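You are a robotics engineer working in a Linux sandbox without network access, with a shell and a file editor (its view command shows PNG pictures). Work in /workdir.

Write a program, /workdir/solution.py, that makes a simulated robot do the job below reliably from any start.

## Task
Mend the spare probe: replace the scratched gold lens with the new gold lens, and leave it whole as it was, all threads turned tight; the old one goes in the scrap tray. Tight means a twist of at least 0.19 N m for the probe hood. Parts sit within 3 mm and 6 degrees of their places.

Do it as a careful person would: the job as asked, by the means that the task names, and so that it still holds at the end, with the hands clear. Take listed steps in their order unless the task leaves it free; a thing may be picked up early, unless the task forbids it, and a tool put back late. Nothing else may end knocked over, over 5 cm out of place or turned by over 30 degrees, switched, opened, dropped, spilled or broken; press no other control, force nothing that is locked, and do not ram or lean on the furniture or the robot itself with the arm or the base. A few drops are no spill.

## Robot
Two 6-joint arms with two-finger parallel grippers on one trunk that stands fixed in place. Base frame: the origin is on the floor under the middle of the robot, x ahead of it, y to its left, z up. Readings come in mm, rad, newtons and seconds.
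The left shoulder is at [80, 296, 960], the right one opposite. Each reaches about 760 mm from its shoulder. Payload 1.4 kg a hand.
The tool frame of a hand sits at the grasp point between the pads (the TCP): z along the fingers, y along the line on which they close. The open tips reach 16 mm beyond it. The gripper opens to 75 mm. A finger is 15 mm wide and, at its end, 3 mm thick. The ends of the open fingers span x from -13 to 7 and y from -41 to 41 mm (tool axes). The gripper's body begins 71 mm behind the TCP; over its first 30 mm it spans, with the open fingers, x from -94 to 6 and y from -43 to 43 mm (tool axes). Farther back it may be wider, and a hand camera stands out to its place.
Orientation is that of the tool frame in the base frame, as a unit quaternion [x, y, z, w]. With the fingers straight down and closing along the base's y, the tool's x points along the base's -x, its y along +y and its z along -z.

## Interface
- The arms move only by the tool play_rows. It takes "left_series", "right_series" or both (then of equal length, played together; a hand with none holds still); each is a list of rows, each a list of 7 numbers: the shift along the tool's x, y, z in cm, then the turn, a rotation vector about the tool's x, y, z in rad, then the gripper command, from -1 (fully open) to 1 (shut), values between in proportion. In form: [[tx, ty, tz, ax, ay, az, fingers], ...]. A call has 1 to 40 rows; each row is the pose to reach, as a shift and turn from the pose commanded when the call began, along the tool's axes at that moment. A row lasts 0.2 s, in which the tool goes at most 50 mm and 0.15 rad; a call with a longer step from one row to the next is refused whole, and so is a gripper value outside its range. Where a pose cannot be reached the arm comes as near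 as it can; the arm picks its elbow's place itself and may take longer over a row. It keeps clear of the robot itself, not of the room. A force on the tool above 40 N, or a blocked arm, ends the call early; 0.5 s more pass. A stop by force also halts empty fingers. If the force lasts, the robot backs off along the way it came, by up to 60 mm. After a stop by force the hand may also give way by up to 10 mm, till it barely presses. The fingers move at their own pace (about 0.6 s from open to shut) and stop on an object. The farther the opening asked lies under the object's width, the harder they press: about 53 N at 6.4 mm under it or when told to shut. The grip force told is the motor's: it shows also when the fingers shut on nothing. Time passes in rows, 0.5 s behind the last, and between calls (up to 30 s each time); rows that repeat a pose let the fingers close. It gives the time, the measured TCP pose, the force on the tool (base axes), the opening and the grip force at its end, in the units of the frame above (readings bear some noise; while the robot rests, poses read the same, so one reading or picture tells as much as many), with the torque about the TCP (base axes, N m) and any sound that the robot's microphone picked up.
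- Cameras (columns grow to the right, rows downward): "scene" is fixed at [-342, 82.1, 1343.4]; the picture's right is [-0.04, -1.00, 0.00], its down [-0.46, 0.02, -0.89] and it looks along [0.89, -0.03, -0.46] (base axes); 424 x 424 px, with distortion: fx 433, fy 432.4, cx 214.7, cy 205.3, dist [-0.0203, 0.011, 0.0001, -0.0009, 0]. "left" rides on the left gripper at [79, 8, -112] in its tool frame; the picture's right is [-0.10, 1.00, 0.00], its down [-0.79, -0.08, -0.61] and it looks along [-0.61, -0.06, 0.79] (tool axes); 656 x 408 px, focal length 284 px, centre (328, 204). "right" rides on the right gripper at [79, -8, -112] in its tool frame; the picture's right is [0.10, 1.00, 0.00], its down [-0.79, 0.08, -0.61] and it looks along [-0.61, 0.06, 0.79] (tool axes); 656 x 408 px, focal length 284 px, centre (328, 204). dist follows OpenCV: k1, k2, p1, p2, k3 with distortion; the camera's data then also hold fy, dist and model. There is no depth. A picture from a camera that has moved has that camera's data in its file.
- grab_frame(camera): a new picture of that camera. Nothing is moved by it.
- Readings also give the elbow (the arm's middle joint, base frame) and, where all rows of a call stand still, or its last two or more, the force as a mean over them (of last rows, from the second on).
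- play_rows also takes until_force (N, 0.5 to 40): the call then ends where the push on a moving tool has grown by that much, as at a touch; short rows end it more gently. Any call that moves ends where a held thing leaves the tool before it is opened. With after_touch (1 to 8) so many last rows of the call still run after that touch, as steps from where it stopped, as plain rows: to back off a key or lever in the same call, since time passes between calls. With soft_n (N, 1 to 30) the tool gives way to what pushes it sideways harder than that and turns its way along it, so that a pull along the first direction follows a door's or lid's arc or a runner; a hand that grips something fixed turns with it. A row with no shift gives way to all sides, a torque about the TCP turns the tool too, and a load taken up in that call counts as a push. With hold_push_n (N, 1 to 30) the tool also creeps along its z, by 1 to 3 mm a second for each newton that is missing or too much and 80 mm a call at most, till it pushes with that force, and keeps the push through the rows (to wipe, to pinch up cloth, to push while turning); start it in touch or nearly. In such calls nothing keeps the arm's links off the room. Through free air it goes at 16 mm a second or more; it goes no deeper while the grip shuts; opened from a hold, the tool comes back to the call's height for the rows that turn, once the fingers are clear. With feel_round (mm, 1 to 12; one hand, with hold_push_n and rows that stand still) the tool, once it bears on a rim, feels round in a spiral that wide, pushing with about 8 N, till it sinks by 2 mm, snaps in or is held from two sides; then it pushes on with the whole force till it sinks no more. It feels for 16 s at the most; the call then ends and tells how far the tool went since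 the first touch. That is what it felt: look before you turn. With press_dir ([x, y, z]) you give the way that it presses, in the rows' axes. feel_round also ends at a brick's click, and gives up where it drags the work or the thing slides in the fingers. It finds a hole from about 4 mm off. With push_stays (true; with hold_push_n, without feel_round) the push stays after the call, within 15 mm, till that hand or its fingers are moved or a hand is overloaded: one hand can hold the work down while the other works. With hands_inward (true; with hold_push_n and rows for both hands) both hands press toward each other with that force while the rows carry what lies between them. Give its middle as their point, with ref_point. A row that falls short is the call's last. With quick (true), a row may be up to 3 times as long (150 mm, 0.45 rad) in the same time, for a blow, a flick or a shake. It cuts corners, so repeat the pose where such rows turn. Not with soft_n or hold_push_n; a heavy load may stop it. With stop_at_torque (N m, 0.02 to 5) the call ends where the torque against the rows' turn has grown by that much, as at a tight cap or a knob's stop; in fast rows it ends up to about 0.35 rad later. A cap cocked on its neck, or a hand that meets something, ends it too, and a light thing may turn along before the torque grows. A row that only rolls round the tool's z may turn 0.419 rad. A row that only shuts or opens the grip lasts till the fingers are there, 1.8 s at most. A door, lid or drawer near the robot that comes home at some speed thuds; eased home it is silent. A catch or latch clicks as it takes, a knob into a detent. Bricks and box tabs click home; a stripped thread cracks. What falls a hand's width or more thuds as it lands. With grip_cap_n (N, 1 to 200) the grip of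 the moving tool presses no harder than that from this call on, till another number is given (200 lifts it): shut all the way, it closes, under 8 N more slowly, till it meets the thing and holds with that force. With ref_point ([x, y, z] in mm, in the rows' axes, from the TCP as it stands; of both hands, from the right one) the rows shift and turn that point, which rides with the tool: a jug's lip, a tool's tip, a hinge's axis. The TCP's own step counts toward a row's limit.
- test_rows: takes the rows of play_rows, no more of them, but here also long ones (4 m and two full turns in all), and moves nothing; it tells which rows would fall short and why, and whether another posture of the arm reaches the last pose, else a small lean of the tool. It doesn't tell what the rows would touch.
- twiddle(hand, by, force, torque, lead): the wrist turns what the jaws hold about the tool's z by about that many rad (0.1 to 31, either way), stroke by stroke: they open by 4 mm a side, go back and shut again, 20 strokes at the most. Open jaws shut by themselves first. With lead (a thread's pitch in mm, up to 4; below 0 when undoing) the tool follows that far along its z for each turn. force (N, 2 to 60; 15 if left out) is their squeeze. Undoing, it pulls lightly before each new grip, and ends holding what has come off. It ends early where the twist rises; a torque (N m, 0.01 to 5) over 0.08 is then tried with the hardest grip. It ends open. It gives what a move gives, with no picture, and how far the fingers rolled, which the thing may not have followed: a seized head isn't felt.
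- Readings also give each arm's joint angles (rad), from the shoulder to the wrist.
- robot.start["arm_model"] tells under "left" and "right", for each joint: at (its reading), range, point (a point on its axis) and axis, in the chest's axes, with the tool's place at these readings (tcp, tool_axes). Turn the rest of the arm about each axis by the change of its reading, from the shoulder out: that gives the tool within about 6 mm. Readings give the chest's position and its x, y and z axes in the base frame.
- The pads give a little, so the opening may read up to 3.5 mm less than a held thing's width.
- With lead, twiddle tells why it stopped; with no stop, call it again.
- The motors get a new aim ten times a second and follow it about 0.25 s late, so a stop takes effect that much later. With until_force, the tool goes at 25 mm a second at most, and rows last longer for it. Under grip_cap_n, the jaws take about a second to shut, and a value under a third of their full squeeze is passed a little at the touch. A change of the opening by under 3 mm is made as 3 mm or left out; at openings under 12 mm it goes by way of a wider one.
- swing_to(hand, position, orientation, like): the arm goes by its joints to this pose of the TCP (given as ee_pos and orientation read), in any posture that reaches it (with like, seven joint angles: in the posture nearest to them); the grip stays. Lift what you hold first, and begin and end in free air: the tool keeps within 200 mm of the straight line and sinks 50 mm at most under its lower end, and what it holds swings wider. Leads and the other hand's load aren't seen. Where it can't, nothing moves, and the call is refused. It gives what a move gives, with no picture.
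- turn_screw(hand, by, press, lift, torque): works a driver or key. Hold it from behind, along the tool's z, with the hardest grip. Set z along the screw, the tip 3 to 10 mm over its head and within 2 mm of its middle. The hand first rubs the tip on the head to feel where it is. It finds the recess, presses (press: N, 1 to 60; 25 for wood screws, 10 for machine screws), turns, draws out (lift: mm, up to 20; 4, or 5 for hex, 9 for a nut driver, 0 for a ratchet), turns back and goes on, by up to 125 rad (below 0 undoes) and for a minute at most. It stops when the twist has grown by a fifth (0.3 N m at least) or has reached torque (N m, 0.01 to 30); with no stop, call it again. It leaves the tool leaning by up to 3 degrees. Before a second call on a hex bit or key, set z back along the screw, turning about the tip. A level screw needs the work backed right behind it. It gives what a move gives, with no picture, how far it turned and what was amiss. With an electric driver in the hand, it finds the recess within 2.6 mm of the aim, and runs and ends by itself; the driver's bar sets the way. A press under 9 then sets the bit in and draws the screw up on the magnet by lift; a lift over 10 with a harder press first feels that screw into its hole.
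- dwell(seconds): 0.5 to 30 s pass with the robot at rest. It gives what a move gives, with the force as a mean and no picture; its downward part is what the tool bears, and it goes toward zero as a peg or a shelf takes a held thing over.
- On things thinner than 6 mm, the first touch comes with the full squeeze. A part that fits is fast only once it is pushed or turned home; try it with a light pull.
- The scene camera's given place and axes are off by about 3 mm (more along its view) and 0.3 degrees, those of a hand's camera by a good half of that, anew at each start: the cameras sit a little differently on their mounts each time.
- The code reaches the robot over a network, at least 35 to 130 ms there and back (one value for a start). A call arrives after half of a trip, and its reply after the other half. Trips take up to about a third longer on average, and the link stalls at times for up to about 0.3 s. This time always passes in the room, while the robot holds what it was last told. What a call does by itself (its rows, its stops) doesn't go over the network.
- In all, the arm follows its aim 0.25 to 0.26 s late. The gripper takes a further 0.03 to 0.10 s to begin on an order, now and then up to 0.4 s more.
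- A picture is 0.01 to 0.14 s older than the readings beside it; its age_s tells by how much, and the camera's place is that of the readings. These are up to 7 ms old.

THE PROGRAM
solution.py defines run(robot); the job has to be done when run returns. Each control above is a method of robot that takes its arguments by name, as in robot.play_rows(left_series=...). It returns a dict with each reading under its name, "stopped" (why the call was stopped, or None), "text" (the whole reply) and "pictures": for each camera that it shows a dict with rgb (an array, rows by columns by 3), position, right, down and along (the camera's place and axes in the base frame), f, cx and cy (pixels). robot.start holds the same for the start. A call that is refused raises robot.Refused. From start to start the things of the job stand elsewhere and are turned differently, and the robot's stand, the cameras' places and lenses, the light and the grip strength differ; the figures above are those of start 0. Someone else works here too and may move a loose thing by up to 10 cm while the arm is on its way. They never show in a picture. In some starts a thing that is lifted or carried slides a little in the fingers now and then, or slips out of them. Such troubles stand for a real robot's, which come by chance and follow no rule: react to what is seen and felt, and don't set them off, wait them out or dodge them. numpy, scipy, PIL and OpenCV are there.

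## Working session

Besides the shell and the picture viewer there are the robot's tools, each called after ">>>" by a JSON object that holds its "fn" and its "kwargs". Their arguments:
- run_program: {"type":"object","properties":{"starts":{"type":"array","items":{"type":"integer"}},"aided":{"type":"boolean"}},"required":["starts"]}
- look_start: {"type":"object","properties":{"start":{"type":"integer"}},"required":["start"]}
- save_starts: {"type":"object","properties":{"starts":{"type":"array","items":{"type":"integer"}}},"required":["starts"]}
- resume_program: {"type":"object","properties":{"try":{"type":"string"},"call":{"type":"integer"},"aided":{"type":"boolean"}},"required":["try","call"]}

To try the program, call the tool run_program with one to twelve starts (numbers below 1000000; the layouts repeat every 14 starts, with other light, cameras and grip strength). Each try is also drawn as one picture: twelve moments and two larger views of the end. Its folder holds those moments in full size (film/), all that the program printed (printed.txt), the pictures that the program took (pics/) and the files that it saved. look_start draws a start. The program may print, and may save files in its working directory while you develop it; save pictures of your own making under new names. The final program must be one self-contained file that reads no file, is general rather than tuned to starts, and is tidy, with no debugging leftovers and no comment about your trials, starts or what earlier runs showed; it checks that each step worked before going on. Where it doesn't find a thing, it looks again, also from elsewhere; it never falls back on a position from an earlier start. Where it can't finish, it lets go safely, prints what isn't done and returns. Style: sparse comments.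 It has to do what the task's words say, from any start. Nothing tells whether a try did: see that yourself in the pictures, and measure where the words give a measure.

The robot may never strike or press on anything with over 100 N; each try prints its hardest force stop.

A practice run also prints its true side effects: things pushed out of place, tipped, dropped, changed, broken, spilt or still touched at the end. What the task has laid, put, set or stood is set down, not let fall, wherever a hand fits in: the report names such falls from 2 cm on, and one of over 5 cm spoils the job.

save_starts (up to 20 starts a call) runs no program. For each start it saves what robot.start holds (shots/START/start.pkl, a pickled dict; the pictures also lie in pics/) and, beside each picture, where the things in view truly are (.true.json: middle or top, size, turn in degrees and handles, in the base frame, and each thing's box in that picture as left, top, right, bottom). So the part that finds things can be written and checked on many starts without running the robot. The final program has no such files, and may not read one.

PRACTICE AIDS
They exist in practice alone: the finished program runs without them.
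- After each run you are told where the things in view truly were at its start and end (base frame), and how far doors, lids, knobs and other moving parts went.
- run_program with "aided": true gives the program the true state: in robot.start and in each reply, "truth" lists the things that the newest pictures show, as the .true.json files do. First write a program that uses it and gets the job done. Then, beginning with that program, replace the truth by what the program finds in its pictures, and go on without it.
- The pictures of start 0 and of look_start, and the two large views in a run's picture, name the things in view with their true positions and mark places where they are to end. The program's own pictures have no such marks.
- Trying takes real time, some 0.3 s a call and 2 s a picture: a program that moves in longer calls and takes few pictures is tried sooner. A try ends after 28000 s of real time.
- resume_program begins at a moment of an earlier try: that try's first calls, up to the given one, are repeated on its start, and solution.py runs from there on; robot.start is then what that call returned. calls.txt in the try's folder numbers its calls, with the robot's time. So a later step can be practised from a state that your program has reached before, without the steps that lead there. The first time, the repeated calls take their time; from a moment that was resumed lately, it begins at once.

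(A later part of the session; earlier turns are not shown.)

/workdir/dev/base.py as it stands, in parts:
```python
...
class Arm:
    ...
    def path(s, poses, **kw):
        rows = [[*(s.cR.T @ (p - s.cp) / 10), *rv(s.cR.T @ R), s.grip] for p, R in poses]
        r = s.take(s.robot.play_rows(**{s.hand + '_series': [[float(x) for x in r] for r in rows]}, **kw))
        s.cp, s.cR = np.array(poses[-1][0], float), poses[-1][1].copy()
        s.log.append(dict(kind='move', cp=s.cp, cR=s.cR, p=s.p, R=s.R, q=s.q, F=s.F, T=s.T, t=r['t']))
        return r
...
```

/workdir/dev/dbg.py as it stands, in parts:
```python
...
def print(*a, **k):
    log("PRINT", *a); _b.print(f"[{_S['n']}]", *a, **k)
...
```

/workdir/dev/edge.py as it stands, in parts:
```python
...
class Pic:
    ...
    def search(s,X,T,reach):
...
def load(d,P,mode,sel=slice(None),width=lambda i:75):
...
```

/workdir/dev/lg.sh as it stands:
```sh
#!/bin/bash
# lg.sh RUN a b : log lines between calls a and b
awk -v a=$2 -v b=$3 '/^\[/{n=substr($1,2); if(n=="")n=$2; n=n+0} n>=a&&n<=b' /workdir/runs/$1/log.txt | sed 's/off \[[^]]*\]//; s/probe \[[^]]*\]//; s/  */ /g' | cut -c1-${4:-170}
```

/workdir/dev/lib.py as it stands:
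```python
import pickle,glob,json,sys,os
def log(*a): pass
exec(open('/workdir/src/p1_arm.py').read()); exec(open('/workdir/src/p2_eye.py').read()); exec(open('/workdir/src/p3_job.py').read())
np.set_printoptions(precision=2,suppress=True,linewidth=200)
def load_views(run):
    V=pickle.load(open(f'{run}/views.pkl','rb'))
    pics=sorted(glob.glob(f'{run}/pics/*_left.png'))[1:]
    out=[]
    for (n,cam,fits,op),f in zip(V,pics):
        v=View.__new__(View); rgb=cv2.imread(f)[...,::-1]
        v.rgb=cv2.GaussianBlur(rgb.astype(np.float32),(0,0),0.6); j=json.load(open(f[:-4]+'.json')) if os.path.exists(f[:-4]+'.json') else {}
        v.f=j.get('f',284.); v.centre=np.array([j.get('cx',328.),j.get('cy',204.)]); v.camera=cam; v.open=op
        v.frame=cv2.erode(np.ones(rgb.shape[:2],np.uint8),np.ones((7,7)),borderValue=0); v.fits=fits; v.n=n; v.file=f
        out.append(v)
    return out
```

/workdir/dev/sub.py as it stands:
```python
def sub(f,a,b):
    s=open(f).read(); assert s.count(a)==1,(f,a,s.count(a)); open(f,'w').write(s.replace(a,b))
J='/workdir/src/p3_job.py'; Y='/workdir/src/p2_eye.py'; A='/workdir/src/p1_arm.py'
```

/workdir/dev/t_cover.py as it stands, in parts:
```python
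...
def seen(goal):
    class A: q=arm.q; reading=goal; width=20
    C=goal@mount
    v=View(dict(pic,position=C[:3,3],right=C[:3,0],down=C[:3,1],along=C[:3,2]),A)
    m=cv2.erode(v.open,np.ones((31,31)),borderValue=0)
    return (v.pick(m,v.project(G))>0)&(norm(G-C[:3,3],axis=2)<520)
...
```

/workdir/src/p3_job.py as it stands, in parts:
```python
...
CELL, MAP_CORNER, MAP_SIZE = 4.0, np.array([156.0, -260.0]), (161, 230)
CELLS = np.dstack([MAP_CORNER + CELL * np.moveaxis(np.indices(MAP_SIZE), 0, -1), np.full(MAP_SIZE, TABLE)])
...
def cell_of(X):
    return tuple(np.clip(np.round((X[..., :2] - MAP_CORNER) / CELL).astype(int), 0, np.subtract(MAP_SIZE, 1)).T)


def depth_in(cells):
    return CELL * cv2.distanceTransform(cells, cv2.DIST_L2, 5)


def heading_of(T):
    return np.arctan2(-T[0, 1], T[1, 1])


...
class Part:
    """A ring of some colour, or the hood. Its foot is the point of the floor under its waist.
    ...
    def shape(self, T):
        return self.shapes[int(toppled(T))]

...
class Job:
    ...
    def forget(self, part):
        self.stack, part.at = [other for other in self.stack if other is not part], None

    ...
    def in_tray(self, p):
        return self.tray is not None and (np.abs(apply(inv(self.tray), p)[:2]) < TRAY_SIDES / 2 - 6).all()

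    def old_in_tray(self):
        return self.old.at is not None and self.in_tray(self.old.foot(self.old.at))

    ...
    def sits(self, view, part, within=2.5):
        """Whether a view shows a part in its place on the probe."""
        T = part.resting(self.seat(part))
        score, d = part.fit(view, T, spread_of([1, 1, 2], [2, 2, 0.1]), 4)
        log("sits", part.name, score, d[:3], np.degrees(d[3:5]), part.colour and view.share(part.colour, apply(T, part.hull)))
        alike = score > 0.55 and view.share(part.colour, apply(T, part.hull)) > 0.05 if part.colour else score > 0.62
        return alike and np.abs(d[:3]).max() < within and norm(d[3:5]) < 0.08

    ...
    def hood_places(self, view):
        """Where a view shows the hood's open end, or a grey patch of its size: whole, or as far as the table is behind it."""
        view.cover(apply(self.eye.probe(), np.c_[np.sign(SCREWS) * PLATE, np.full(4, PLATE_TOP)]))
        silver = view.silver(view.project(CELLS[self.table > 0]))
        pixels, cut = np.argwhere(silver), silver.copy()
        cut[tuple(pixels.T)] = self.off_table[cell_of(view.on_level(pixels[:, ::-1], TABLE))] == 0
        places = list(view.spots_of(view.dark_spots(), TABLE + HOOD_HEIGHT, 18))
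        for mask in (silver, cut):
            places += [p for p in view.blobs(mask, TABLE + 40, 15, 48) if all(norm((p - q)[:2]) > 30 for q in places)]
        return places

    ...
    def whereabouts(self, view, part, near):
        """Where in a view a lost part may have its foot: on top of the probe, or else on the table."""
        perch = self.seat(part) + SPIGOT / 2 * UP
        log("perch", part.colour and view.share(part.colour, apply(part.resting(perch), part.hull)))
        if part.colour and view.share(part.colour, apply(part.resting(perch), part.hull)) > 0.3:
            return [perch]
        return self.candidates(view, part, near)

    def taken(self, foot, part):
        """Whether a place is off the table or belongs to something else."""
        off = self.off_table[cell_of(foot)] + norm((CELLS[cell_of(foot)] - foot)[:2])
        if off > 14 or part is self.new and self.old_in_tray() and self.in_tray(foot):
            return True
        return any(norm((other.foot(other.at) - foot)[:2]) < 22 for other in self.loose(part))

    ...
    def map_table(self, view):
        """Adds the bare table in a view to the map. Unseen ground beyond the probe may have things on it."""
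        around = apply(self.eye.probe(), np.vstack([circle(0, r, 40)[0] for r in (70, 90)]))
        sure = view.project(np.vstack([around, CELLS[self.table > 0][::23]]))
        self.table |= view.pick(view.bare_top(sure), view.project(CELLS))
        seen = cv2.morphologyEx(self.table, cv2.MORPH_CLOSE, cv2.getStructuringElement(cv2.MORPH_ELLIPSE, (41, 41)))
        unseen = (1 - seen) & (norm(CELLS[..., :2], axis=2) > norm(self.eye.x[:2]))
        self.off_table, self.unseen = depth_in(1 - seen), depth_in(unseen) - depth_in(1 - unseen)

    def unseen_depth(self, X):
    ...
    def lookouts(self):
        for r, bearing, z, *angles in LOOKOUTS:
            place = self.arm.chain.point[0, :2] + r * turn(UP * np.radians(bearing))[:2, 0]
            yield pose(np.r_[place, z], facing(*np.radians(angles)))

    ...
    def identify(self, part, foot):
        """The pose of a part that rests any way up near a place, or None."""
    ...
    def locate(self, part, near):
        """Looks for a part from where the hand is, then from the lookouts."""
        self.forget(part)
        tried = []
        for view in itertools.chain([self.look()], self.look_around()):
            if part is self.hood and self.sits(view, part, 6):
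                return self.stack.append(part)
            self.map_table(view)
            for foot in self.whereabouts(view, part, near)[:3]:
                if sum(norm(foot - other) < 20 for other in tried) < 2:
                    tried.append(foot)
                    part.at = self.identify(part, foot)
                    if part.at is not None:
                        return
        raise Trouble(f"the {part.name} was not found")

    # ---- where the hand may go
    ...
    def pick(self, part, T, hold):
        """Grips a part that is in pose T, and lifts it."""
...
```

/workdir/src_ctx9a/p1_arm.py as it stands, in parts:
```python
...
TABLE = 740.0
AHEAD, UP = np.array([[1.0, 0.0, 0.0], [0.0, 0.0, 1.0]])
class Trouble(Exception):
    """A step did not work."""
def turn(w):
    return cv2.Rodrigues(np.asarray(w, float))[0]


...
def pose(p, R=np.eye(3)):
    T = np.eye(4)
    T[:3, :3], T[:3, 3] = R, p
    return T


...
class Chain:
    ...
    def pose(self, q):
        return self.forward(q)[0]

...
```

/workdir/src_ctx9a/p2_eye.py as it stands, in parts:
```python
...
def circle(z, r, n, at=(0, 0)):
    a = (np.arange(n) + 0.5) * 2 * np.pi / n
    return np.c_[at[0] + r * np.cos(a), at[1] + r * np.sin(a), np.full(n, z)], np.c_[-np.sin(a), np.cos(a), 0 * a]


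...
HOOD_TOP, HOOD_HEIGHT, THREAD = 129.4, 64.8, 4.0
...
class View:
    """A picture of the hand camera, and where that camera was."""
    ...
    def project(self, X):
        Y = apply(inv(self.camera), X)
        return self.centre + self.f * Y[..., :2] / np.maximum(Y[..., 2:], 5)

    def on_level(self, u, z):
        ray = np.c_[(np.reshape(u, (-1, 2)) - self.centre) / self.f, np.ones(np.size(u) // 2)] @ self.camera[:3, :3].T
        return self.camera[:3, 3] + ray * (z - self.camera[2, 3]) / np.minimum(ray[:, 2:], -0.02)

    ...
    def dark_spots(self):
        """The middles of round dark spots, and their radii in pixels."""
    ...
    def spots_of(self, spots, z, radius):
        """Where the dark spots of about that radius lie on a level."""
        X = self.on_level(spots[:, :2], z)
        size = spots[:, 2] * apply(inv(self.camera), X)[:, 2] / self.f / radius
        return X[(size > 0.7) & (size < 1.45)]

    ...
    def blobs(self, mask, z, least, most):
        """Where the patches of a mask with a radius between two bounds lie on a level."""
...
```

View /workdir/runs/051_start343/film.png

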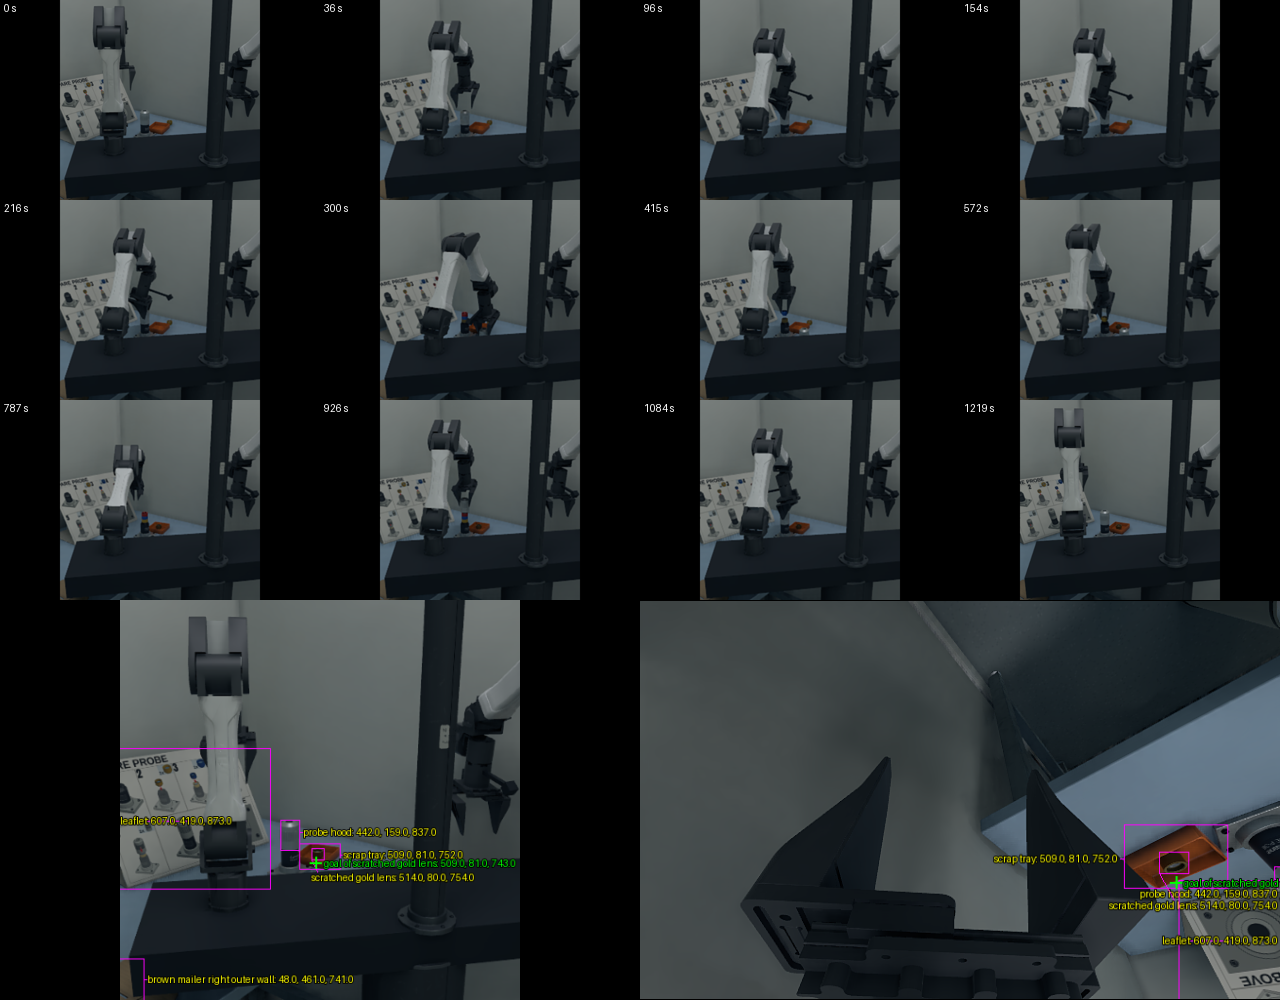

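```bash
cd /workdir; wc -l dev/t_*.py dev/lib.py dev/base.py; cat dev/t_id3.py | head -60; ls runs/051_start343/pics | head -5; cat runs/051_start343/pics/$(ls runs/051_start343/pics | grep json | head -1) | head -c 600; grep -l "locate hood" runs/*/log.txt | tr '\n' ' '
```

```text
   29 dev/t_col.py
   28 dev/t_cover.py
    9 dev/t_edges.py
   18 dev/t_find.py
   19 dev/t_id.py
   12 dev/t_id2.py
   13 dev/t_id3.py
    8 dev/t_lean.py
   24 dev/t_reach.py
   14 dev/t_table.py
   19 dev/t_tips.py
   32 dev/t_tips2.py
   12 dev/t_top.py
   15 dev/lib.py
  134 dev/base.py
  386 total
exec(open('/workdir/dev/t_id.py').read())
ims=[]
for name,j,part,d in samples():
    if part.colour: continue
    t=d['truth']; true=np.r_[np.array(t['centre'][:2])+d['off'],TABLE]
    for vd in d['far'][:2]:
        v=mkview(vd); c=j.candidates(v,part,true)
        a=np.ascontiguousarray(np.clip(v.rgb[...,::-1]*1.5,0,255).astype(np.uint8))
        m=v.silver(v.project(CELLS[j.table>0]))
        cv2.drawContours(a,cv2.findContours(m,cv2.RETR_LIST,cv2.CHAIN_APPROX_NONE)[0],-1,(255,0,255),1)
        for f in c: cv2.circle(a,tuple(int(x) for x in v.project(f)),6,(0,0,255),2)
        ims.append(cv2.resize(a,None,fx=.66,fy=.66,interpolation=cv2.INTER_AREA))
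cv2.imwrite('view/m.png',np.vstack([np.hstack(ims[i:i+3]) for i in range(0,len(ims),3)]))
000_left.json
000_left.png
000_right.json
000_right.png
000_scene.json
{"position": [207.9, 280.8, 1132.7], "right": [0.1063, 0.9943, -0.0145], "down": [0.779, -0.0742, 0.6227], "along": [0.618, -0.0775, -0.7823], "f": 284.5, "cx": 328.0, "cy": 204.0, "age_s": 0.046}runs/017_start101/log.txt runs/017_start102/log.txt runs/019_start0/log.txt runs/019_start10/log.txt runs/019_start7/log.txt runs/019_start9/log.txt runs/021_start0/log.txt runs/021_start10/log.txt runs/021_start12/log.txt runs/021_start4/log.txt runs/021_start8/log.txt runs/022_start12/log.txt runs/022_start3/log.txt runs/022_start8/log.txt runs/023_start3/log.txt runs/023_start6/log.txt runs/023_start8/log.txt runs/023_start9/log.txt runs/028_start108/log.txt runs/028_start109/log.txt runs/028_start99/log.txt runs/031_start213/log.txt runs/031_start214/log.txt runs/032_start213/log.txt runs/032_start214/log.txt runs/032_start216/log.txt runs/032_start218/log.txt runs/038_start237/log.txt runs/038_start238/log.txt runs/038_start239/log.txt runs/038_start241/log.txt runs/038_start244/log.txt runs/038_start246/log.txt runs/038_start249/log.txt runs/039_start239/log.txt runs/039_start240/log.txt runs/039_start242/log.txt runs/039_start243/log.txt runs/039_start244/log.txt runs/039_start245/log.txt runs/039_start247/log.txt runs/040_start242/log.txt runs/040_start247/log.txt runs/040_start248/log.txt runs/040_start250/log.txt runs/040_start251/log.txt runs/040_start252/log.txt runs/041_start250/log.txt runs/041_start251/log.txt runs/041_start253/log.txt runs/041_start254/log.txt runs/041_start255/log.txt runs/041_start256/log.txt runs/042_start261/log.txt runs/042_start265/log.txt runs/042_start267/log.txt runs/049_start320/log.txt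 runs/049_start321/log.txt runs/049_start322/log.txt runs/049_start323/log.txt runs/049_start324/log.txt runs/049_start325/log.txt runs/049_start326/log.txt runs/049_start327/log.txt runs/050_start320/log.txt runs/050_start321/log.txt runs/050_start322/log.txt runs/050_start328/log.txt runs/050_start329/log.txt runs/050_start330/log.txt runs/050_start331/log.txt runs/050_start332/log.txt runs/051_start343/log.txt 
```

```bash
cd /workdir; cat dev/t_id.py dev/lib.py dev/t_cover.py; cat dev/collect.py | head -40; ls runs/051_start343/pics | sed -n '6,14p'; ls runs/051_start343/pics | wc -l
```

```text
exec(open('/workdir/dev/lib.py').read())
def mkview(d):
    v=View.__new__(View); v.__dict__.update(d); v.rgb=d['rgb'].astype(np.float32); v.open=d['open'].copy(); return v
class E:
    def probe(s,x=None): return pose([s.x[0],s.x[1],TABLE],turn(UP*s.x[2]))
def samples():
    for f in sorted(glob.glob('/workdir/runs/0*/drops.pkl')):
        for k,d in enumerate(pickle.load(open(f,'rb'))):
            j=Job.__new__(Job); j.eye=E(); j.eye.x=d['x']
            j.hood,j.old,j.new=Part('hood'),Part('scratched lens','gold'),Part('new lens','gold')
            j.parts=[j.old,Part('blue ring','blue'),Part('red ring','red'),j.hood,j.new]
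            by={p.name:p for p in j.parts}
            j.stack=[by[n] for n in d['stack']]; j.turns=4; j.tray=d['tray']; j.table=d['table']; j.probe_known=True; j.held=None
            for n,T in d['loose'].items(): by[n].at=T
            seen=cv2.morphologyEx(j.table,cv2.MORPH_CLOSE,cv2.getStructuringElement(cv2.MORPH_ELLIPSE,(41,41)))
            j.off_table=CELL*cv2.distanceTransform(1-seen,cv2.DIST_L2,5)
            beyond=norm(CELLS[...,:2],axis=2)>norm(j.eye.x[:2])
            j.unseen=CELL*cv2.distanceTransform((1-seen)&beyond,cv2.DIST_L2,5)
            yield f.split('/')[-2]+f'.{k}',j,by[d['part']],d
import pickle,glob,json,sys,os
def log(*a): pass
exec(open('/workdir/src/p1_arm.py').read()); exec(open('/workdir/src/p2_eye.py').read()); exec(open('/workdir/src/p3_job.py').read())
np.set_printoptions(precision=2,suppress=True,linewidth=200)
def load_views(run):
    V=pickle.load(open(f'{run}/views.pkl','rb'))
    pics=sorted(glob.glob(f'{run}/pics/*_left.png'))[1:]
    out=[]
    for (n,cam,fits,op),f in zip(V,pics):
        v=View.__new__(View); rgb=cv2.imread(f)[...,::-1]
        v.rgb=cv2.GaussianBlur(rgb.astype(np.float32),(0,0),0.6); j=json.load(open(f[:-4]+'.json')) if os.path.exists(f[:-4]+'.json') else {}
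        v.f=j.get('f',284.); v.centre=np.array([j.get('cx',328.),j.get('cy',204.)]); v.camera=cam; v.open=op
        v.frame=cv2.erode(np.ones(rgb.shape[:2],np.uint8),np.ones((7,7)),borderValue=0); v.fits=fits; v.n=n; v.file=f
        out.append(v)
    return out
exec(open('/workdir/dev/lib.py').read())
st=pickle.load(open('/workdir/shots/0/start.pkl','rb'))
class R: start=st
arm=Arm(R); arm.error=np.zeros(6)
pic=st['pictures']['left']; v0=View(pic,arm); mount=v0.mount
G=np.dstack(np.meshgrid(np.arange(100,800,10.),np.arange(-250,560,10.),indexing='ij')); G=np.dstack([G,np.full(G.shape[:2],760.)])
def seen(goal):
    class A: q=arm.q; reading=goal; width=20
    C=goal@mount
    v=View(dict(pic,position=C[:3,3],right=C[:3,0],down=C[:3,1],along=C[:3,2]),A)
    m=cv2.erode(v.open,np.ones((31,31)),borderValue=0)
    return (v.pick(m,v.project(G))>0)&(norm(G-C[:3,3],axis=2)<520)
def lo(r,b,z,p,s=0):
    b=np.radians(b); return pose(np.r_[arm.chain.point[0,:2]+r*turn(UP*b)[:2,0],z],facing(b+np.radians(s),np.radians(p)))
if __name__=='__main__':
    print(arm.chain.low,arm.chain.high)
    base=sum(seen(lo(*l)).astype(int) for l in LOOKOUTS[:8])
    sh=arm.chain.point[0,:2]; d=norm(G[...,:2]-sh,axis=2)
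    want=(d>130)&(d<640)&(G[...,0]>170)&(G[...,0]+G[...,1]>300)&(G[...,0]+G[...,1]<760)&(G[...,1]<500)
    cands=[]
    for l in itertools.product((230,270,310,350),(-45,-30,-15,0,15,30),(1000,),(-20,-8,4),(-100,-70,0,70,100)):
        g=lo(*l)
        if arm.room(g)>0.1 and apply(g,hand_points(20))[:,0].min()>160: cands.append((l,seen(g)))
    cov=base>0
    print('uncovered',(want&~cov).sum(),'of',want.sum())
    for k in range(3):
        l,s=max(cands,key=lambda c:(c[1]&want&~cov).sum()); cov=cov|s; print(l,'room',round(arm.room(lo(*l)),2),'left',(want&~cov).sum())
    for i in range(G.shape[0]-1,-1,-3): print(f'{G[i,0,0]:4.0f}',''.join((str(base[i,j]) if base[i,j] else '+' if cov[i,j] else '.') if want[i,j] else ' ' for j in range(G.shape[1]-1,-1,-2)))


# ======================= DEV: drops every part on purpose and records close views
import copy as _cp
NAMES = {"hood": "probe hood", "red ring": "red stop ring", "blue ring": "blue lens", "scratched lens": "scratched gold lens", "new lens": "gold lens"}
def _work(self):
    self.move_right_arm_aside(); self.survey()
    rng = np.random.default_rng(int(abs(self.eye.x[0] * 1000 + self.eye.x[1] * 77)))
    off = self.eye.x[:2] - truth("probe hood")["centre"][:2]
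    edge = cv2.distanceTransform(cv2.morphologyEx(self.table, cv2.MORPH_CLOSE, np.ones((35, 35))), cv2.DIST_L2, 5) * CELL
    data = []
    self.unscrew()
    for part in self.stack[::-1] + [self.new]:
        try:
            self.take(part, self.on_probe(20) if part in self.stack else part.foot(part.at))
            for _ in range(2000):
                f = self.on_probe(0) + np.r_[rng.uniform(-130, 130, 2), 0]
                tilt = rng.uniform(35, 54) if rng.random() < 0.6 else rng.uniform(0, 25)
                T = raised(part.resting(f, self.arm.chain.bearing(f) + rng.uniform(-1.9, 1.9), np.radians(tilt)), rng.uniform(30, 110))
                cell = tuple(np.round((f[:2] - MAP_CORNER) / CELL).astype(int))
                X = apply(self.carrying(T), part.hand)
                if edge[cell] > 80 and self.clearance(np.vstack([X, apply(T, part.hull)])) > 20 and self.unseen_depth(X) < -10 and self.merit(part, T, self.hold) > 2: break
            else: log("no place"); break
            self.travel(self.carrying(T))
            log("DROP", part.name, f, tilt, T[2, 3] - TABLE)
            self.arm.jaws(2 * part.radius + 20); self.robot.dwell(seconds=3); self.held = None
            self.let_go()
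            far = []
            for view in itertools.chain([self.look()], itertools.islice(self.look_around(), 3)):
                far.append(view); t = truth(NAMES[part.name])
                if t and len(far) > 1: break
            if not t or t["centre"][2] < 740: log("gone"); continue
            foot = np.r_[t["centre"][:2] + off, TABLE]
            views = list(self.close_looks(foot))
            strip = lambda v: {k: (np.clip(x, 0, 255).astype(np.float16) if k == "rgb" else x) for k, x in v.__dict__.items() if k != "fits"}
            data.append(dict(part=part.name, truth=t, off=off, drop=(f, tilt, T[2, 3] - TABLE), far=[strip(v) for v in far], views=[strip(v) for v in views], x=self.eye.x.copy(), table=self.table.copy(),
                             tray=self.tray, stack=[p.name for p in self.stack], loose={p.name: p.at for p in self.loose()}))
            _b.print(part.name, round(tilt), round(T[2, 3] - TABLE), "->", t["tilt"], "moved", round(norm(foot - f)), len(views))
            part.at = part.resting(foot)
        except Trouble as e:
000_scene.png
003_left.json
003_left.png
006_left.json
006_left.png
008_left.json
008_left.png
011_left.json
011_left.png
186
```

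```bash
cd /workdir; cat > dev/t_hoodc.py <<'E'
exec(open('/workdir/dev/lib.py').read())
import re
class E:
    def probe(s,x=None): return pose([s.x[0],s.x[1],TABLE],turn(UP*s.x[2]))
def nums(s): return np.array([float(x) for x in re.findall(r'-?\d+\.?\d*',s)])
def cases(run):
    L=open(f'{run}/log.txt').read().split('\n'); V={v.n:v for v in load_views(run)}
    j=Job.__new__(Job); j.eye=E(); j.hood,j.old,j.new=Part('hood'),Part('scratched lens','gold'),Part('new lens','gold')
    j.parts=[j.hood]; j.stack=[]; j.tray=None; j.turns=4
    j.table,j.off_table,j.unseen=np.zeros((3,*MAP_SIZE),np.uint8)
    P=[nums(m[1]) for l in L if (m:=re.search(r'probe (\[[^]]*\])',l))]
    j.eye.x=np.r_[P[7],-np.pi/4]; T0=None; hood=None; n=0; first_n=[]; seen=set()
    for v in list(V.values())[:4]: j.map_table(v)
    for l in L:
        if m:=re.match(r'\[ *(\d+) ',l): n=int(m[1])
        if m:=re.search(r'T probe hood: (\[[^]]*\])',l):
            hood=nums(m[1]); T0=hood if T0 is None else T0
        if '] tray ' in l and (m:=re.search(r'array\((\[[^]]*\])\), (-?\d+)',l)): j.tray=pose(np.r_[nums(m[1]),TABLE],turn(UP*np.radians(float(m[2]))))
        if 'sits hood' in l and n in V and n not in seen: j.map_table(V[n])
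        if 'cands hood' in l and n in V and n not in seen:
            seen.add(n)
            yield j,V[n],hood[:2]+j.eye.x[:2]-T0[:2],hood[2]
if __name__=='__main__':
    runs=[r for r in sorted(glob.glob('/workdir/runs/0*')) if os.path.exists(r+'/views.pkl') and r[14:17]>='038' and 'locate hood' in open(r+'/log.txt').read()]
    data=[]
    for r in runs:
        for k,(j,v,h,z) in enumerate(cases(r)):
            if k>=14: break
            v.rgb=v.rgb.astype(np.float16); v.fits=None
            data.append((r[14:],dict(x=j.eye.x,table=j.table.copy(),off=j.off_table.copy(),tray=j.tray),v.__dict__,h,z))
    pickle.dump(data,open('/tmp/hoodc.pkl','wb')); print(len(data),len(runs))
E
time python3 dev/t_hoodc.py
```

```text
327 46
real	0m44.913s
user	0m35.607s
sys	0m2.539s
```

```bash
cd /workdir; cat > dev/t_hoodc2.py <<'E'
exec(open('/workdir/dev/t_hoodc.py').read().split("if __name__")[0])
D=pickle.load(open('/tmp/hoodc.pkl','rb'))
def mk(d,vd):
    j=Job.__new__(Job); j.eye=E(); j.hood,j.old,j.new=Part('hood'),Part('scratched lens','gold'),Part('new lens','gold')
    j.parts=[j.hood]; j.stack=[]; j.turns=4; j.eye.x=d['x']; j.table=d['table']; j.off_table=d['off']; j.tray=d['tray']
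    v=View.__new__(View); v.__dict__.update(vd); v.rgb=v.rgb.astype(np.float32); v.open=v.open.copy()
    return j,v
def variant(kind):
    def hood_places(self, view):
        silver = view.silver(view.project(CELLS[self.table > 0]))
        pixels, cut = np.argwhere(silver), silver.copy()
        cells=cell_of(view.on_level(pixels[:, ::-1], TABLE))
        if kind=='old': cut[tuple(pixels.T)] = self.off_table[cells] == 0
        else:
            c,e=kind
            t=cv2.morphologyEx(self.table,cv2.MORPH_CLOSE,cv2.getStructuringElement(cv2.MORPH_ELLIPSE,(c,c)))
            cut[tuple(pixels.T)] = depth_in(t)[cells] > e
        places = [(p,'d') for p in view.spots_of(view.dark_spots(), TABLE + HOOD_HEIGHT, 18)]
        for mask,tag in ((silver,'s'), (cut,'c')):
            places += [(p,tag) for p in view.blobs(mask, TABLE + 40, 15, 48) if all(norm((p - q)[:2]) > 30 for q,_ in places)]
        return places
    return hood_places
if __name__=='__main__':
  for kind in ('old',(1,0),(3,0),(9,0),(9,6),(15,0),(15,6),(15,10),(21,10)):
    f=variant(kind); C=collections.Counter(); runs=collections.defaultdict(int); fr=collections.Counter()
    for name,d,vd,h,z in D:
        j,v=mk(d,vd); runs[name]+=0
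        for p,tag in f(j,v):
            foot=np.r_[p[:2],TABLE]
            if j.taken(foot,j.hood): continue
            ok=norm(p[:2]-h)<40 and z>700
            far=norm(p[:2]-j.eye.x[:2])>300
            C[('T' if ok else 'Ffar' if far else 'F')+tag]+=1; runs[name]+=ok
            if not ok and not far: fr[name]+=1
    print(kind,sorted(C.items()),'none:',[r for r,c in runs.items() if not c])
E
time python3 dev/t_hoodc2.py
```

```text
old [('Fc', 80), ('Fd', 77), ('Ffarc', 58), ('Ffard', 2), ('Ffars', 14), ('Fs', 131), ('Tc', 8), ('Td', 33), ('Ts', 211)] none: ['038_start246', '039_start247', '050_start330', '050_start332']
(1, 0) [('Fc', 41), ('Fd', 77), ('Ffarc', 43), ('Ffard', 2), ('Ffars', 14), ('Fs', 131), ('Tc', 10), ('Td', 33), ('Ts', 211)] none: ['038_start246', '039_start247', '050_start330', '050_start332']
(3, 0) [('Fc', 42), ('Fd', 77), ('Ffarc', 44), ('Ffard', 2), ('Ffars', 14), ('Fs', 131), ('Tc', 10), ('Td', 33), ('Ts', 211)] none: ['038_start246', '039_start247', '050_start330', '050_start332']
(9, 0) [('Fc', 44), ('Fd', 77), ('Ffarc', 41), ('Ffard', 2), ('Ffars', 14), ('Fs', 131), ('Tc', 10), ('Td', 33), ('Ts', 211)] none: ['038_start246', '039_start247', '050_start330', '050_start332']
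(9, 6) [('Fc', 21), ('Fd', 77), ('Ffarc', 41), ('Ffard', 2), ('Ffars', 14), ('Fs', 131), ('Tc', 10), ('Td', 33), ('Ts', 211)] none: ['038_start246', '039_start247', '050_start330', '050_start332']
(15, 0) [('Fc', 46), ('Fd', 77), ('Ffarc', 42), ('Ffard', 2), ('Ffars', 14), ('Fs', 131), ('Tc', 10), ('Td', 33), ('Ts', 211)] none: ['038_start246', '039_start247', '050_start330', '050_start332']
(15, 6) [('Fc', 22), ('Fd', 77), ('Ffarc', 44), ('Ffard', 2), ('Ffars', 14), ('Fs', 131), ('Tc', 10), ('Td', 33), ('Ts', 211)] none: ['038_start246', '039_start247', '050_start330', '050_start332']
(15, 10) [('Fc', 21), ('Fd', 77), ('Ffarc', 41), ('Ffard', 2), ('Ffars', 14), ('Fs', 131), ('Tc', 8), ('Td', 33), ('Ts', 211)] none: ['038_start246', '039_start247', '050_start330', '050_start332']
(21, 10) [('Fc', 24), ('Fd', 77), ('Ffarc', 48), ('Ffard', 2), ('Ffars', 14), ('Fs', 131), ('Tc', 10), ('Td', 33), ('Ts', 211)] none: ['038_start246', '039_start247', '050_start330', '050_start332']
real	1m25.344s
user	1m49.841s
sys	0m11.273s
```

```bash
cd /workdir; cat > dev/t_hoodc3.py <<'E'
exec(open('/workdir/dev/t_hoodc2.py').read().split("if __name__=='__main__':\n  for kind")[0])
f=variant((9,6)); ims=[]; rng=np.random.default_rng(0)
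for name,d,vd,h,z in D:
    j,v=mk(d,vd)
    for p,tag in f(j,v):
        foot=np.r_[p[:2],TABLE]
        if j.taken(foot,j.hood) or norm(p[:2]-h)<40 and z>700: continue
        u=v.project(p).astype(int); a=np.pad(np.clip(v.rgb[...,::-1]*1.4,0,255).astype(np.uint8),((70,70),(70,70),(0,0)))[u[1]:u[1]+140,u[0]:u[0]+140].copy()
        if a.shape[:2]!=(140,140): continue
        cv2.circle(a,(70,70),3,(0,0,255),1); cv2.putText(a,f"{name[:3]}.{name[9:]} {tag} {norm(p[:2]-j.eye.x[:2]):.0f}",(2,12),0,.4,(0,255,255),1); ims.append(a)
print(len(ims)); ims=[ims[i] for i in sorted(rng.permutation(len(ims))[:70])]
cv2.imwrite('view/m.png',np.vstack([np.hstack(ims[i:i+10]) for i in range(0,70,10)]))
E
python3 dev/t_hoodc3.py
```

```text
286
```

View /workdir/view/m.png

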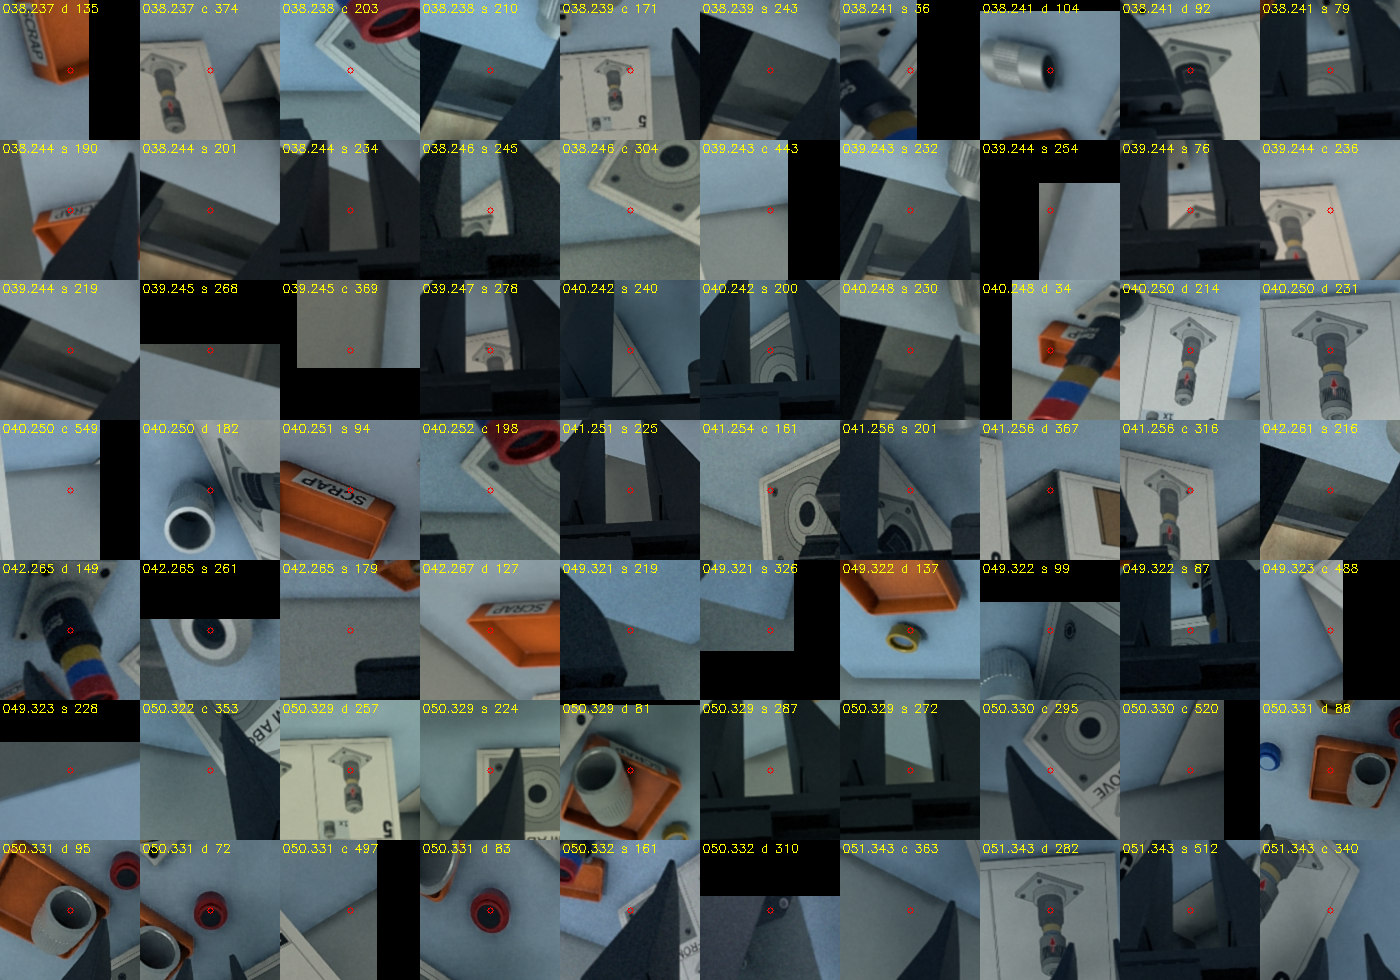

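```bash
cd /workdir; cat dev/drop.py; python3 - <<'E'
import glob,re,pickle,os,numpy as np
np.set_printoptions(precision=0,suppress=True)
for r in sorted(glob.glob('runs/0*')):
    if not os.path.exists(r+'/log.txt') or not os.path.exists(r+'/plays.pkl'): continue
    L=open(r+'/log.txt').read().split('\n'); P=None; part=None; probe=None; drop=False
    for l in L:
        if m:=re.search(r'>> (?:take|stand_up) ([a-z ]+)',l): part=m[1].strip(); drop=False
        if 'DROP' in l: drop=True
        if m:=re.search(r'probe \[ *([\d.]+) +([\d.]+)',l): probe=np.array([float(m[1]),float(m[2]),740])
        if 'slipped out' in l and not drop:
            n=int(re.match(r'\[ *(\d+)',l)[1]); P=P or pickle.load(open(r+'/plays.pkl','rb'))
            p=[p for p in P if p['n']<=n][-1]
            print(r[5:],n,part,p['who'][1:4],np.array(p['tool'])-probe)
E
grep -h "sits hood" runs/05*/log.txt runs/049*/log.txt | awk '{for(i=1;i<=NF;i++) if($i=="hood") print $(i+1)}' | sort -n | uniq -c | tail -30 | awk '{printf "%s:%s ",$2,$1}'
```

```text
# ======================= DEV: lets a part fall on purpose, to practise the recovery
_sd = Job.set_down
_rng = [None]
DROP_PLAN = {}
def _drop(self, foot, anyhow=False):
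    if _rng[0] is None:
        _rng[0] = np.random.default_rng(int(abs(self.eye.x[0] * 1000 + self.eye.x[1] * 77)))
    rng, part = _rng[0], self.held
    if part.name in DROPS and part.name not in DROP_PLAN and not toppled(self.arm.tool @ self.hold):
        DROP_PLAN[part.name] = True
        for _ in range(200):
            f = foot + np.r_[rng.uniform(-70, 70, 2), 0]
            T = part.resting(f, self.arm.chain.bearing(f) + rng.choice([-1, 1]) * rng.uniform(1.0, 1.9), np.radians(rng.uniform(42, 54)))
            T = raised(T, rng.uniform(30, 70))
            cell = tuple(np.round((f[:2] - MAP_CORNER) / CELL).astype(int))
            edge = cv2.distanceTransform(cv2.morphologyEx(self.table, cv2.MORPH_CLOSE, np.ones((25, 25))), cv2.DIST_L2, 5) * CELL
            if edge[cell] > 80 and self.clearance(f[None]) > 45 and self.merit(part, T, self.hold) > 2: break
        else:
            log("no drop place"); return _sd(self, foot, anyhow)
        self.travel(self.carrying(T))
        log("DROP", part.name, f)
        self.arm.jaws(2 * part.radius + 20)
        self.robot.dwell(seconds=1.5)
        raise Trouble("DEV drop")
    return _sd(self, foot, anyhow)
Job.set_down = _drop
_ns = Job.next_step
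def _n(self):
    s = _ns(self)
    return None if STOP_AT_FIT and s and s[0] == self.fit else s
Job.next_step = _n
DROPS, STOP_AT_FIT = ("red ring", "blue ring", "hood"), True
016_start10 226 blue ring ['travel', 'set_down', 'g'] [-129.   30.  119.]
017_start101 111 hood ['glide', 'take', 'g'] [ -2.   2. 151.]
017_start101 218 red ring ['travel', 'set_down', 'g'] [-82. 103. 124.]
017_start101 311 blue ring ['move', 'travel', 'set_down'] [ -1.   1. 149.]
017_start102 133 hood ['move', 'travel', 'set_down'] [-82. 102.  78.]
018_start101 404 red ring ['move', 'travel', 'insert'] [-77.  94.  90.]
021_start10 251 blue ring ['travel', '_drop', 'park'] [-178.  -29.   59.]
021_start10 288 scratched lens ['move', 'pick', 'take'] [ -2.   1. 122.]
023_start0 218 blue ring ['move', 'travel', '_drop'] [ 68. -63.  78.]
023_start6 122 hood ['glide', 'pick', 'take'] [ -4.   0. 176.]
023_start6 140 hood ['revolve', 'unscrew', 'g'] [-46.  -5. 116.]
023_start6 159 hood ['revolve', 'unscrew', 'g'] [-46.  -6. 116.]
023_start6 176 hood ['revolve', 'unscrew', 'g'] [-47.  -5. 116.]
023_start6 194 hood ['revolve', 'unscrew', 'g'] [-46.  -6. 116.]
023_start6 210 hood ['revolve', 'unscrew', 'g'] [-46.  -5. 117.]
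023_start6 230 hood ['revolve', 'unscrew', 'g'] [-46.  -4. 117.]
023_start6 245 hood ['revolve', 'unscrew', 'g'] [-47.  -5. 116.]
031_start213 464 hood ['move', 'travel', 'insert'] [-86. -66. 137.]
031_start214 491 hood ['move', 'travel', 'insert'] [ -6. 162. 100.]
033_start225 351 blue ring ['travel', 'insert', 'g'] [-19. -60. 146.]
038_start249 122 hood ['move', 'travel', '_drop'] [ -3.   0. 197.]
040_start247 123 hood ['glide', 'pick', 'take'] [ -2.  -0. 152.]
040_start248 172 hood ['travel', 'set_down', 'g'] [-114.   81.  112.]
040_start252 167 hood ['travel', 'set_down', 'g'] [-100.   78.   77.]
041_start256 158 hood ['travel', 'set_down', 'g'] [-101.  -69.   86.]
041_start256 246 hood ['move', 'travel', 'set_down'] [-98. -75.  83.]
042_start261 484 hood ['move', 'travel', 'insert'] [-88. -76. 147.]
042_start267 128 hood ['move', 'travel', 'set_down'] [-106.  -49.  115.]
042_start267 287 scratched lens ['move', 'pick', 'take'] [ -7.   4. 121.]
049_start320 489 scratched lens ['move', 'pick', 'take'] [-15. 241.  48.]
0.37:2 0.38:3 0.4:5 0.41:1 0.42:2 0.43:1 0.45:2 0.46:2 0.47:1 0.48:1 0.49:1 0.5:1 0.51:1 0.54:1 0.59:1 0.74:1 0.76:1 0.77:2 0.78:1 0.8:2 0.81:1 0.82:1 0.84:3 0.85:2 0.86:5 0.87:1 0.88:1 0.89:1 0.9:1 0.92:1 
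```

```bash
cd /workdir; python3 - <<'E'
exec(open('dev/sub.py').read())
sub(J,'''def heading_of(T):''','''def disc(radius):
    return cv2.getStructuringElement(cv2.MORPH_ELLIPSE, (1 + 2 * int(radius / CELL),) * 2)


def heading_of(T):''')
sub(J,'''        seen = cv2.morphologyEx(self.table, cv2.MORPH_CLOSE, cv2.getStructuringElement(cv2.MORPH_ELLIPSE, (41, 41)))
        unseen = (1 - seen) & (norm(CELLS[..., :2], axis=2) > norm(self.eye.x[:2]))
        self.off_table, self.unseen = depth_in(1 - seen), depth_in(unseen) - depth_in(1 - unseen)
''','''        gaps, outside = (1 - cv2.morphologyEx(self.table, cv2.MORPH_CLOSE, disc(r)) for r in (16, 80))
        outside = cv2.dilate(outside, disc(36)) & gaps
        unseen = outside & (norm(CELLS[..., :2], axis=2) > norm(self.eye.x[:2]))
        self.off_table, self.unseen = (depth_in(cells) - depth_in(1 - cells) for cells in (outside, unseen))
''')
sub(J,'''self.off_table[cell_of(view.on_level(pixels[:, ::-1], TABLE))] == 0''','''self.off_table[cell_of(view.on_level(pixels[:, ::-1], TABLE))] < -6''')
sub(J,'''        off = self.off_table[cell_of(foot)] + norm((CELLS[cell_of(foot)] - foot)[:2])
''','''        off = max(0, self.off_table[cell_of(foot)]) + norm((CELLS[cell_of(foot)] - foot)[:2])
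''')
sub(J,'''        """Looks for a part from where the hand is, then from the lookouts."""
        self.forget(part)
        tried = []
''','''        """Looks for a part from all the lookouts, then closely at the places on which most of them agree."""
        self.forget(part)
        feet = []
''')
sub(J,'''            for foot in self.whereabouts(view, part, near)[:3]:
                if sum(norm(foot - other) < 20 for other in tried) < 2:
                    tried.append(foot)
                    part.at = self.identify(part, foot)
                    if part.at is not None:
                        return
        raise Trouble(f"the {part.name} was not found")
''','''            feet += self.whereabouts(view, part, near)
        for _ in range(3):
            if feet and part.at is None:
                place = max(feet, key=lambda foot: sum(norm(foot - other) < 25 for other in feet) - norm(foot - near) / 150)
                log("votes", place, sum(norm(place - other) < 25 for other in feet), "of", len(feet))
                part.at, feet = self.identify(part, place), [foot for foot in feet if norm(foot - place) > 30]
        if part.at is None:
            raise Trouble(f"the {part.name} was not found")
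''')
sub(J,"if part.colour else score > 0.62","if part.colour else score > 0.66")
E
cat > dev/t_maps.py <<'E'
exec(open('/workdir/dev/t_hoodc.py').read().split("if __name__")[0])
ims=[]
for run in sorted(glob.glob('/workdir/runs/051*'))+['/workdir/runs/042_start%d'%k for k in (268,269)]:
    L=open(f'{run}/log.txt').read().split('\n'); V=load_views(run)
    j=Job.__new__(Job); j.eye=E(); j.table=np.zeros(MAP_SIZE,np.uint8)
    P=[nums(m[1]) for l in L if (m:=re.search(r'probe (\[[^]]*\])',l))]; j.eye.x=np.r_[P[7],-np.pi/4]
    for v in V[:4]: j.map_table(v)
    old=1-cv2.morphologyEx(j.table,cv2.MORPH_CLOSE,disc(80))
    m=np.dstack([j.table*120]*3).astype(np.uint8); m[j.off_table>0]=(60,0,0); m[j.unseen>0]=(0,0,200); m[(j.unseen>0)&(old>0)]=(0,0,80)
    ims.append(cv2.resize(m[::-1,::-1],None,fx=1.5,fy=1.5,interpolation=0))
ims=ims[:12]
cv2.imwrite('view/m.png',np.vstack([np.hstack(ims[i:i+4]) for i in range(0,12,4)]))
E
python3 dev/t_maps.py
```

```text
(no output)
```

View /workdir/view/m.png

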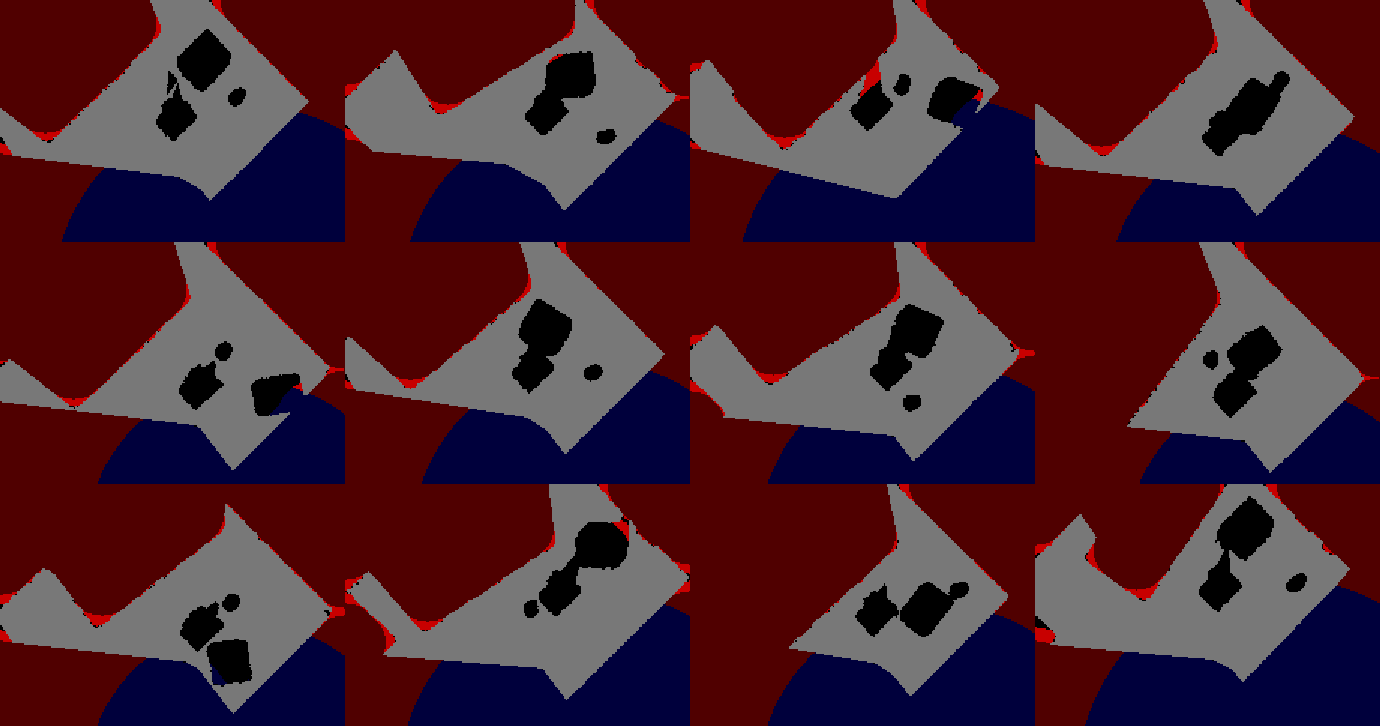

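```bash
cd /workdir; python3 - <<'E'
exec(open('dev/sub.py').read())
sub(J,'''        if off > 14 or part is self.new and self.old_in_tray() and self.in_tray(foot):
            return True
''','''        if part is self.new and self.old_in_tray() if self.in_tray(foot) else off > 14:
            return True
''')
E
cat > dev/t_hoodt.py <<'E'
exec(open('/workdir/dev/t_hoodc2.py').read().split("if __name__=='__main__':\n  for kind")[0])
ims=[]; cnt=collections.Counter()
for name,d,vd,h,z in D:
    if name not in('050_start322','050_start329','050_start331','050_start321'): continue
    j,v=mk(d,vd); p=np.r_[h,z]; u=v.project(p).astype(int)
    if not v.pick(v.frame,u[None])[0] or cnt[name]>=7: continue
    cnt[name]+=1
    a=np.ascontiguousarray(np.clip(v.rgb[...,::-1]*1.4,0,255).astype(np.uint8))
    m=v.silver(v.project(CELLS[j.table>0])); cv2.drawContours(a,cv2.findContours(m,cv2.RETR_LIST,cv2.CHAIN_APPROX_NONE)[0],-1,(255,0,255),1)
    for q,tag in variant((9,6))(j,v): cv2.putText(a,tag,tuple(int(x) for x in v.project(q)),0,.6,(0,255,0),2)
    a=np.pad(a,((100,100),(100,100),(0,0)))[u[1]:u[1]+200,u[0]:u[0]+200].copy()
    cv2.putText(a,f"{name[9:]} {v.n}",(2,12),0,.4,(0,255,255),1); ims.append(a)
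ims+=[ims[0]*0]*(-len(ims)%7)
cv2.imwrite('view/m.png',np.vstack([np.hstack(ims[i:i+7]) for i in range(0,len(ims),7)]))
E
python3 dev/t_hoodt.py; for s in 329 331; do dev/lg.sh 050_start$s 130 175 130 | grep "T probe hood\|evidence\|identified\|T scrap"; done
```

```text
 T probe hood: [500.0, 98.0, 774.0] z[739.0, 809.0] tilt 113 yaw -96.0 
 T scrap tray: [511.0, 78.0, 752.0] z[740.0, 764.0] tilt 0 yaw 148.0
[ 137 311.7] evidence 15.05 [464. 104.2 763.6] [-0.8 0.5 0. ]
[ 137 311.7] evidence 11.31 [509. 83.7 796.5] [ 0.9 -0.1 0.5]
[ 137 311.7] identified hood [486.5 126.2 740. ] None
[ 146 340.4] evidence -10.87 [521.3 76. 755.4] [ 0.8 -0.5 0. ]
[ 146 340.4] evidence -9.76 [500.9 66.2 761.3] [ 0.2 -0.9 -0.4]
[ 146 340.4] identified hood [494.9 93.7 743. ] None
[ 163 391.9] evidence -15.28 [520. 70. 756.9] [ 0.9 -0.5 0. ]
[ 163 391.9] evidence 0.26 [502.3 66.9 761.1] [ 0.2 -0.9 -0.4]
[ 163 391.9] identified hood [491. 81.9 743. ] None
[ 172 430.9] evidence -24.13 [394.9 483.6 765. ] [-0.7 0.7 0. ]
[ 172 430.9] evidence -25.43 [432.2 450.7 753. ] [ 0.4 -0. -0.9]
[ 172 430.9] identified hood [382.9 459. 740. ] None
[ 134 302.5] evidence -26.2 [519.4 192. 807.5] [0. 0. 1.]
[ 134 302.5] evidence -5.6 [536.2 174.5 796.4] [ 0.7 -0.5 0.5]
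[ 134 302.5] identified hood [511.9 196.8 740. ] None
[ 145 332.5] evidence -18.71 [550.2 109.4 801.7] [0. 0. 1.]
[ 145 332.5] evidence 13.44 [589.9 155.2 790.9] [0.6 0.6 0.6]
[ 145 332.5] identified hood [531.1 114.8 743. ] None
[ 152 355.4] evidence -12.65 [552.7 124.8 759.9] [-0.6 -0.8 0. ]
[ 152 355.4] evidence -1.73 [584.7 142.5 752.3] [ 0.5 0. -0.9]
[ 152 355.4] identified hood [549.6 152.8 743. ] None
[ 164 399.1] evidence -27.35 [515.4 198.4 806. ] [0. 0. 1.]
[ 164 399.1] evidence 18.84 [487.2 197. 755.8] [-0.7 0.5 -0.5]
[ 164 399.1] identified hood [501.7 212.3 740. ] None
[ 171 420.5] evidence -23.22 [578.2 179.3 770. ] [0.3 0.9 0. ]
[ 171 420.5] evidence -16.59 [572.3 128.4 752.6] [ 0. -0.5 -0.9]
[ 171 420.5] identified hood [546.6 157.7 743. ] None
```

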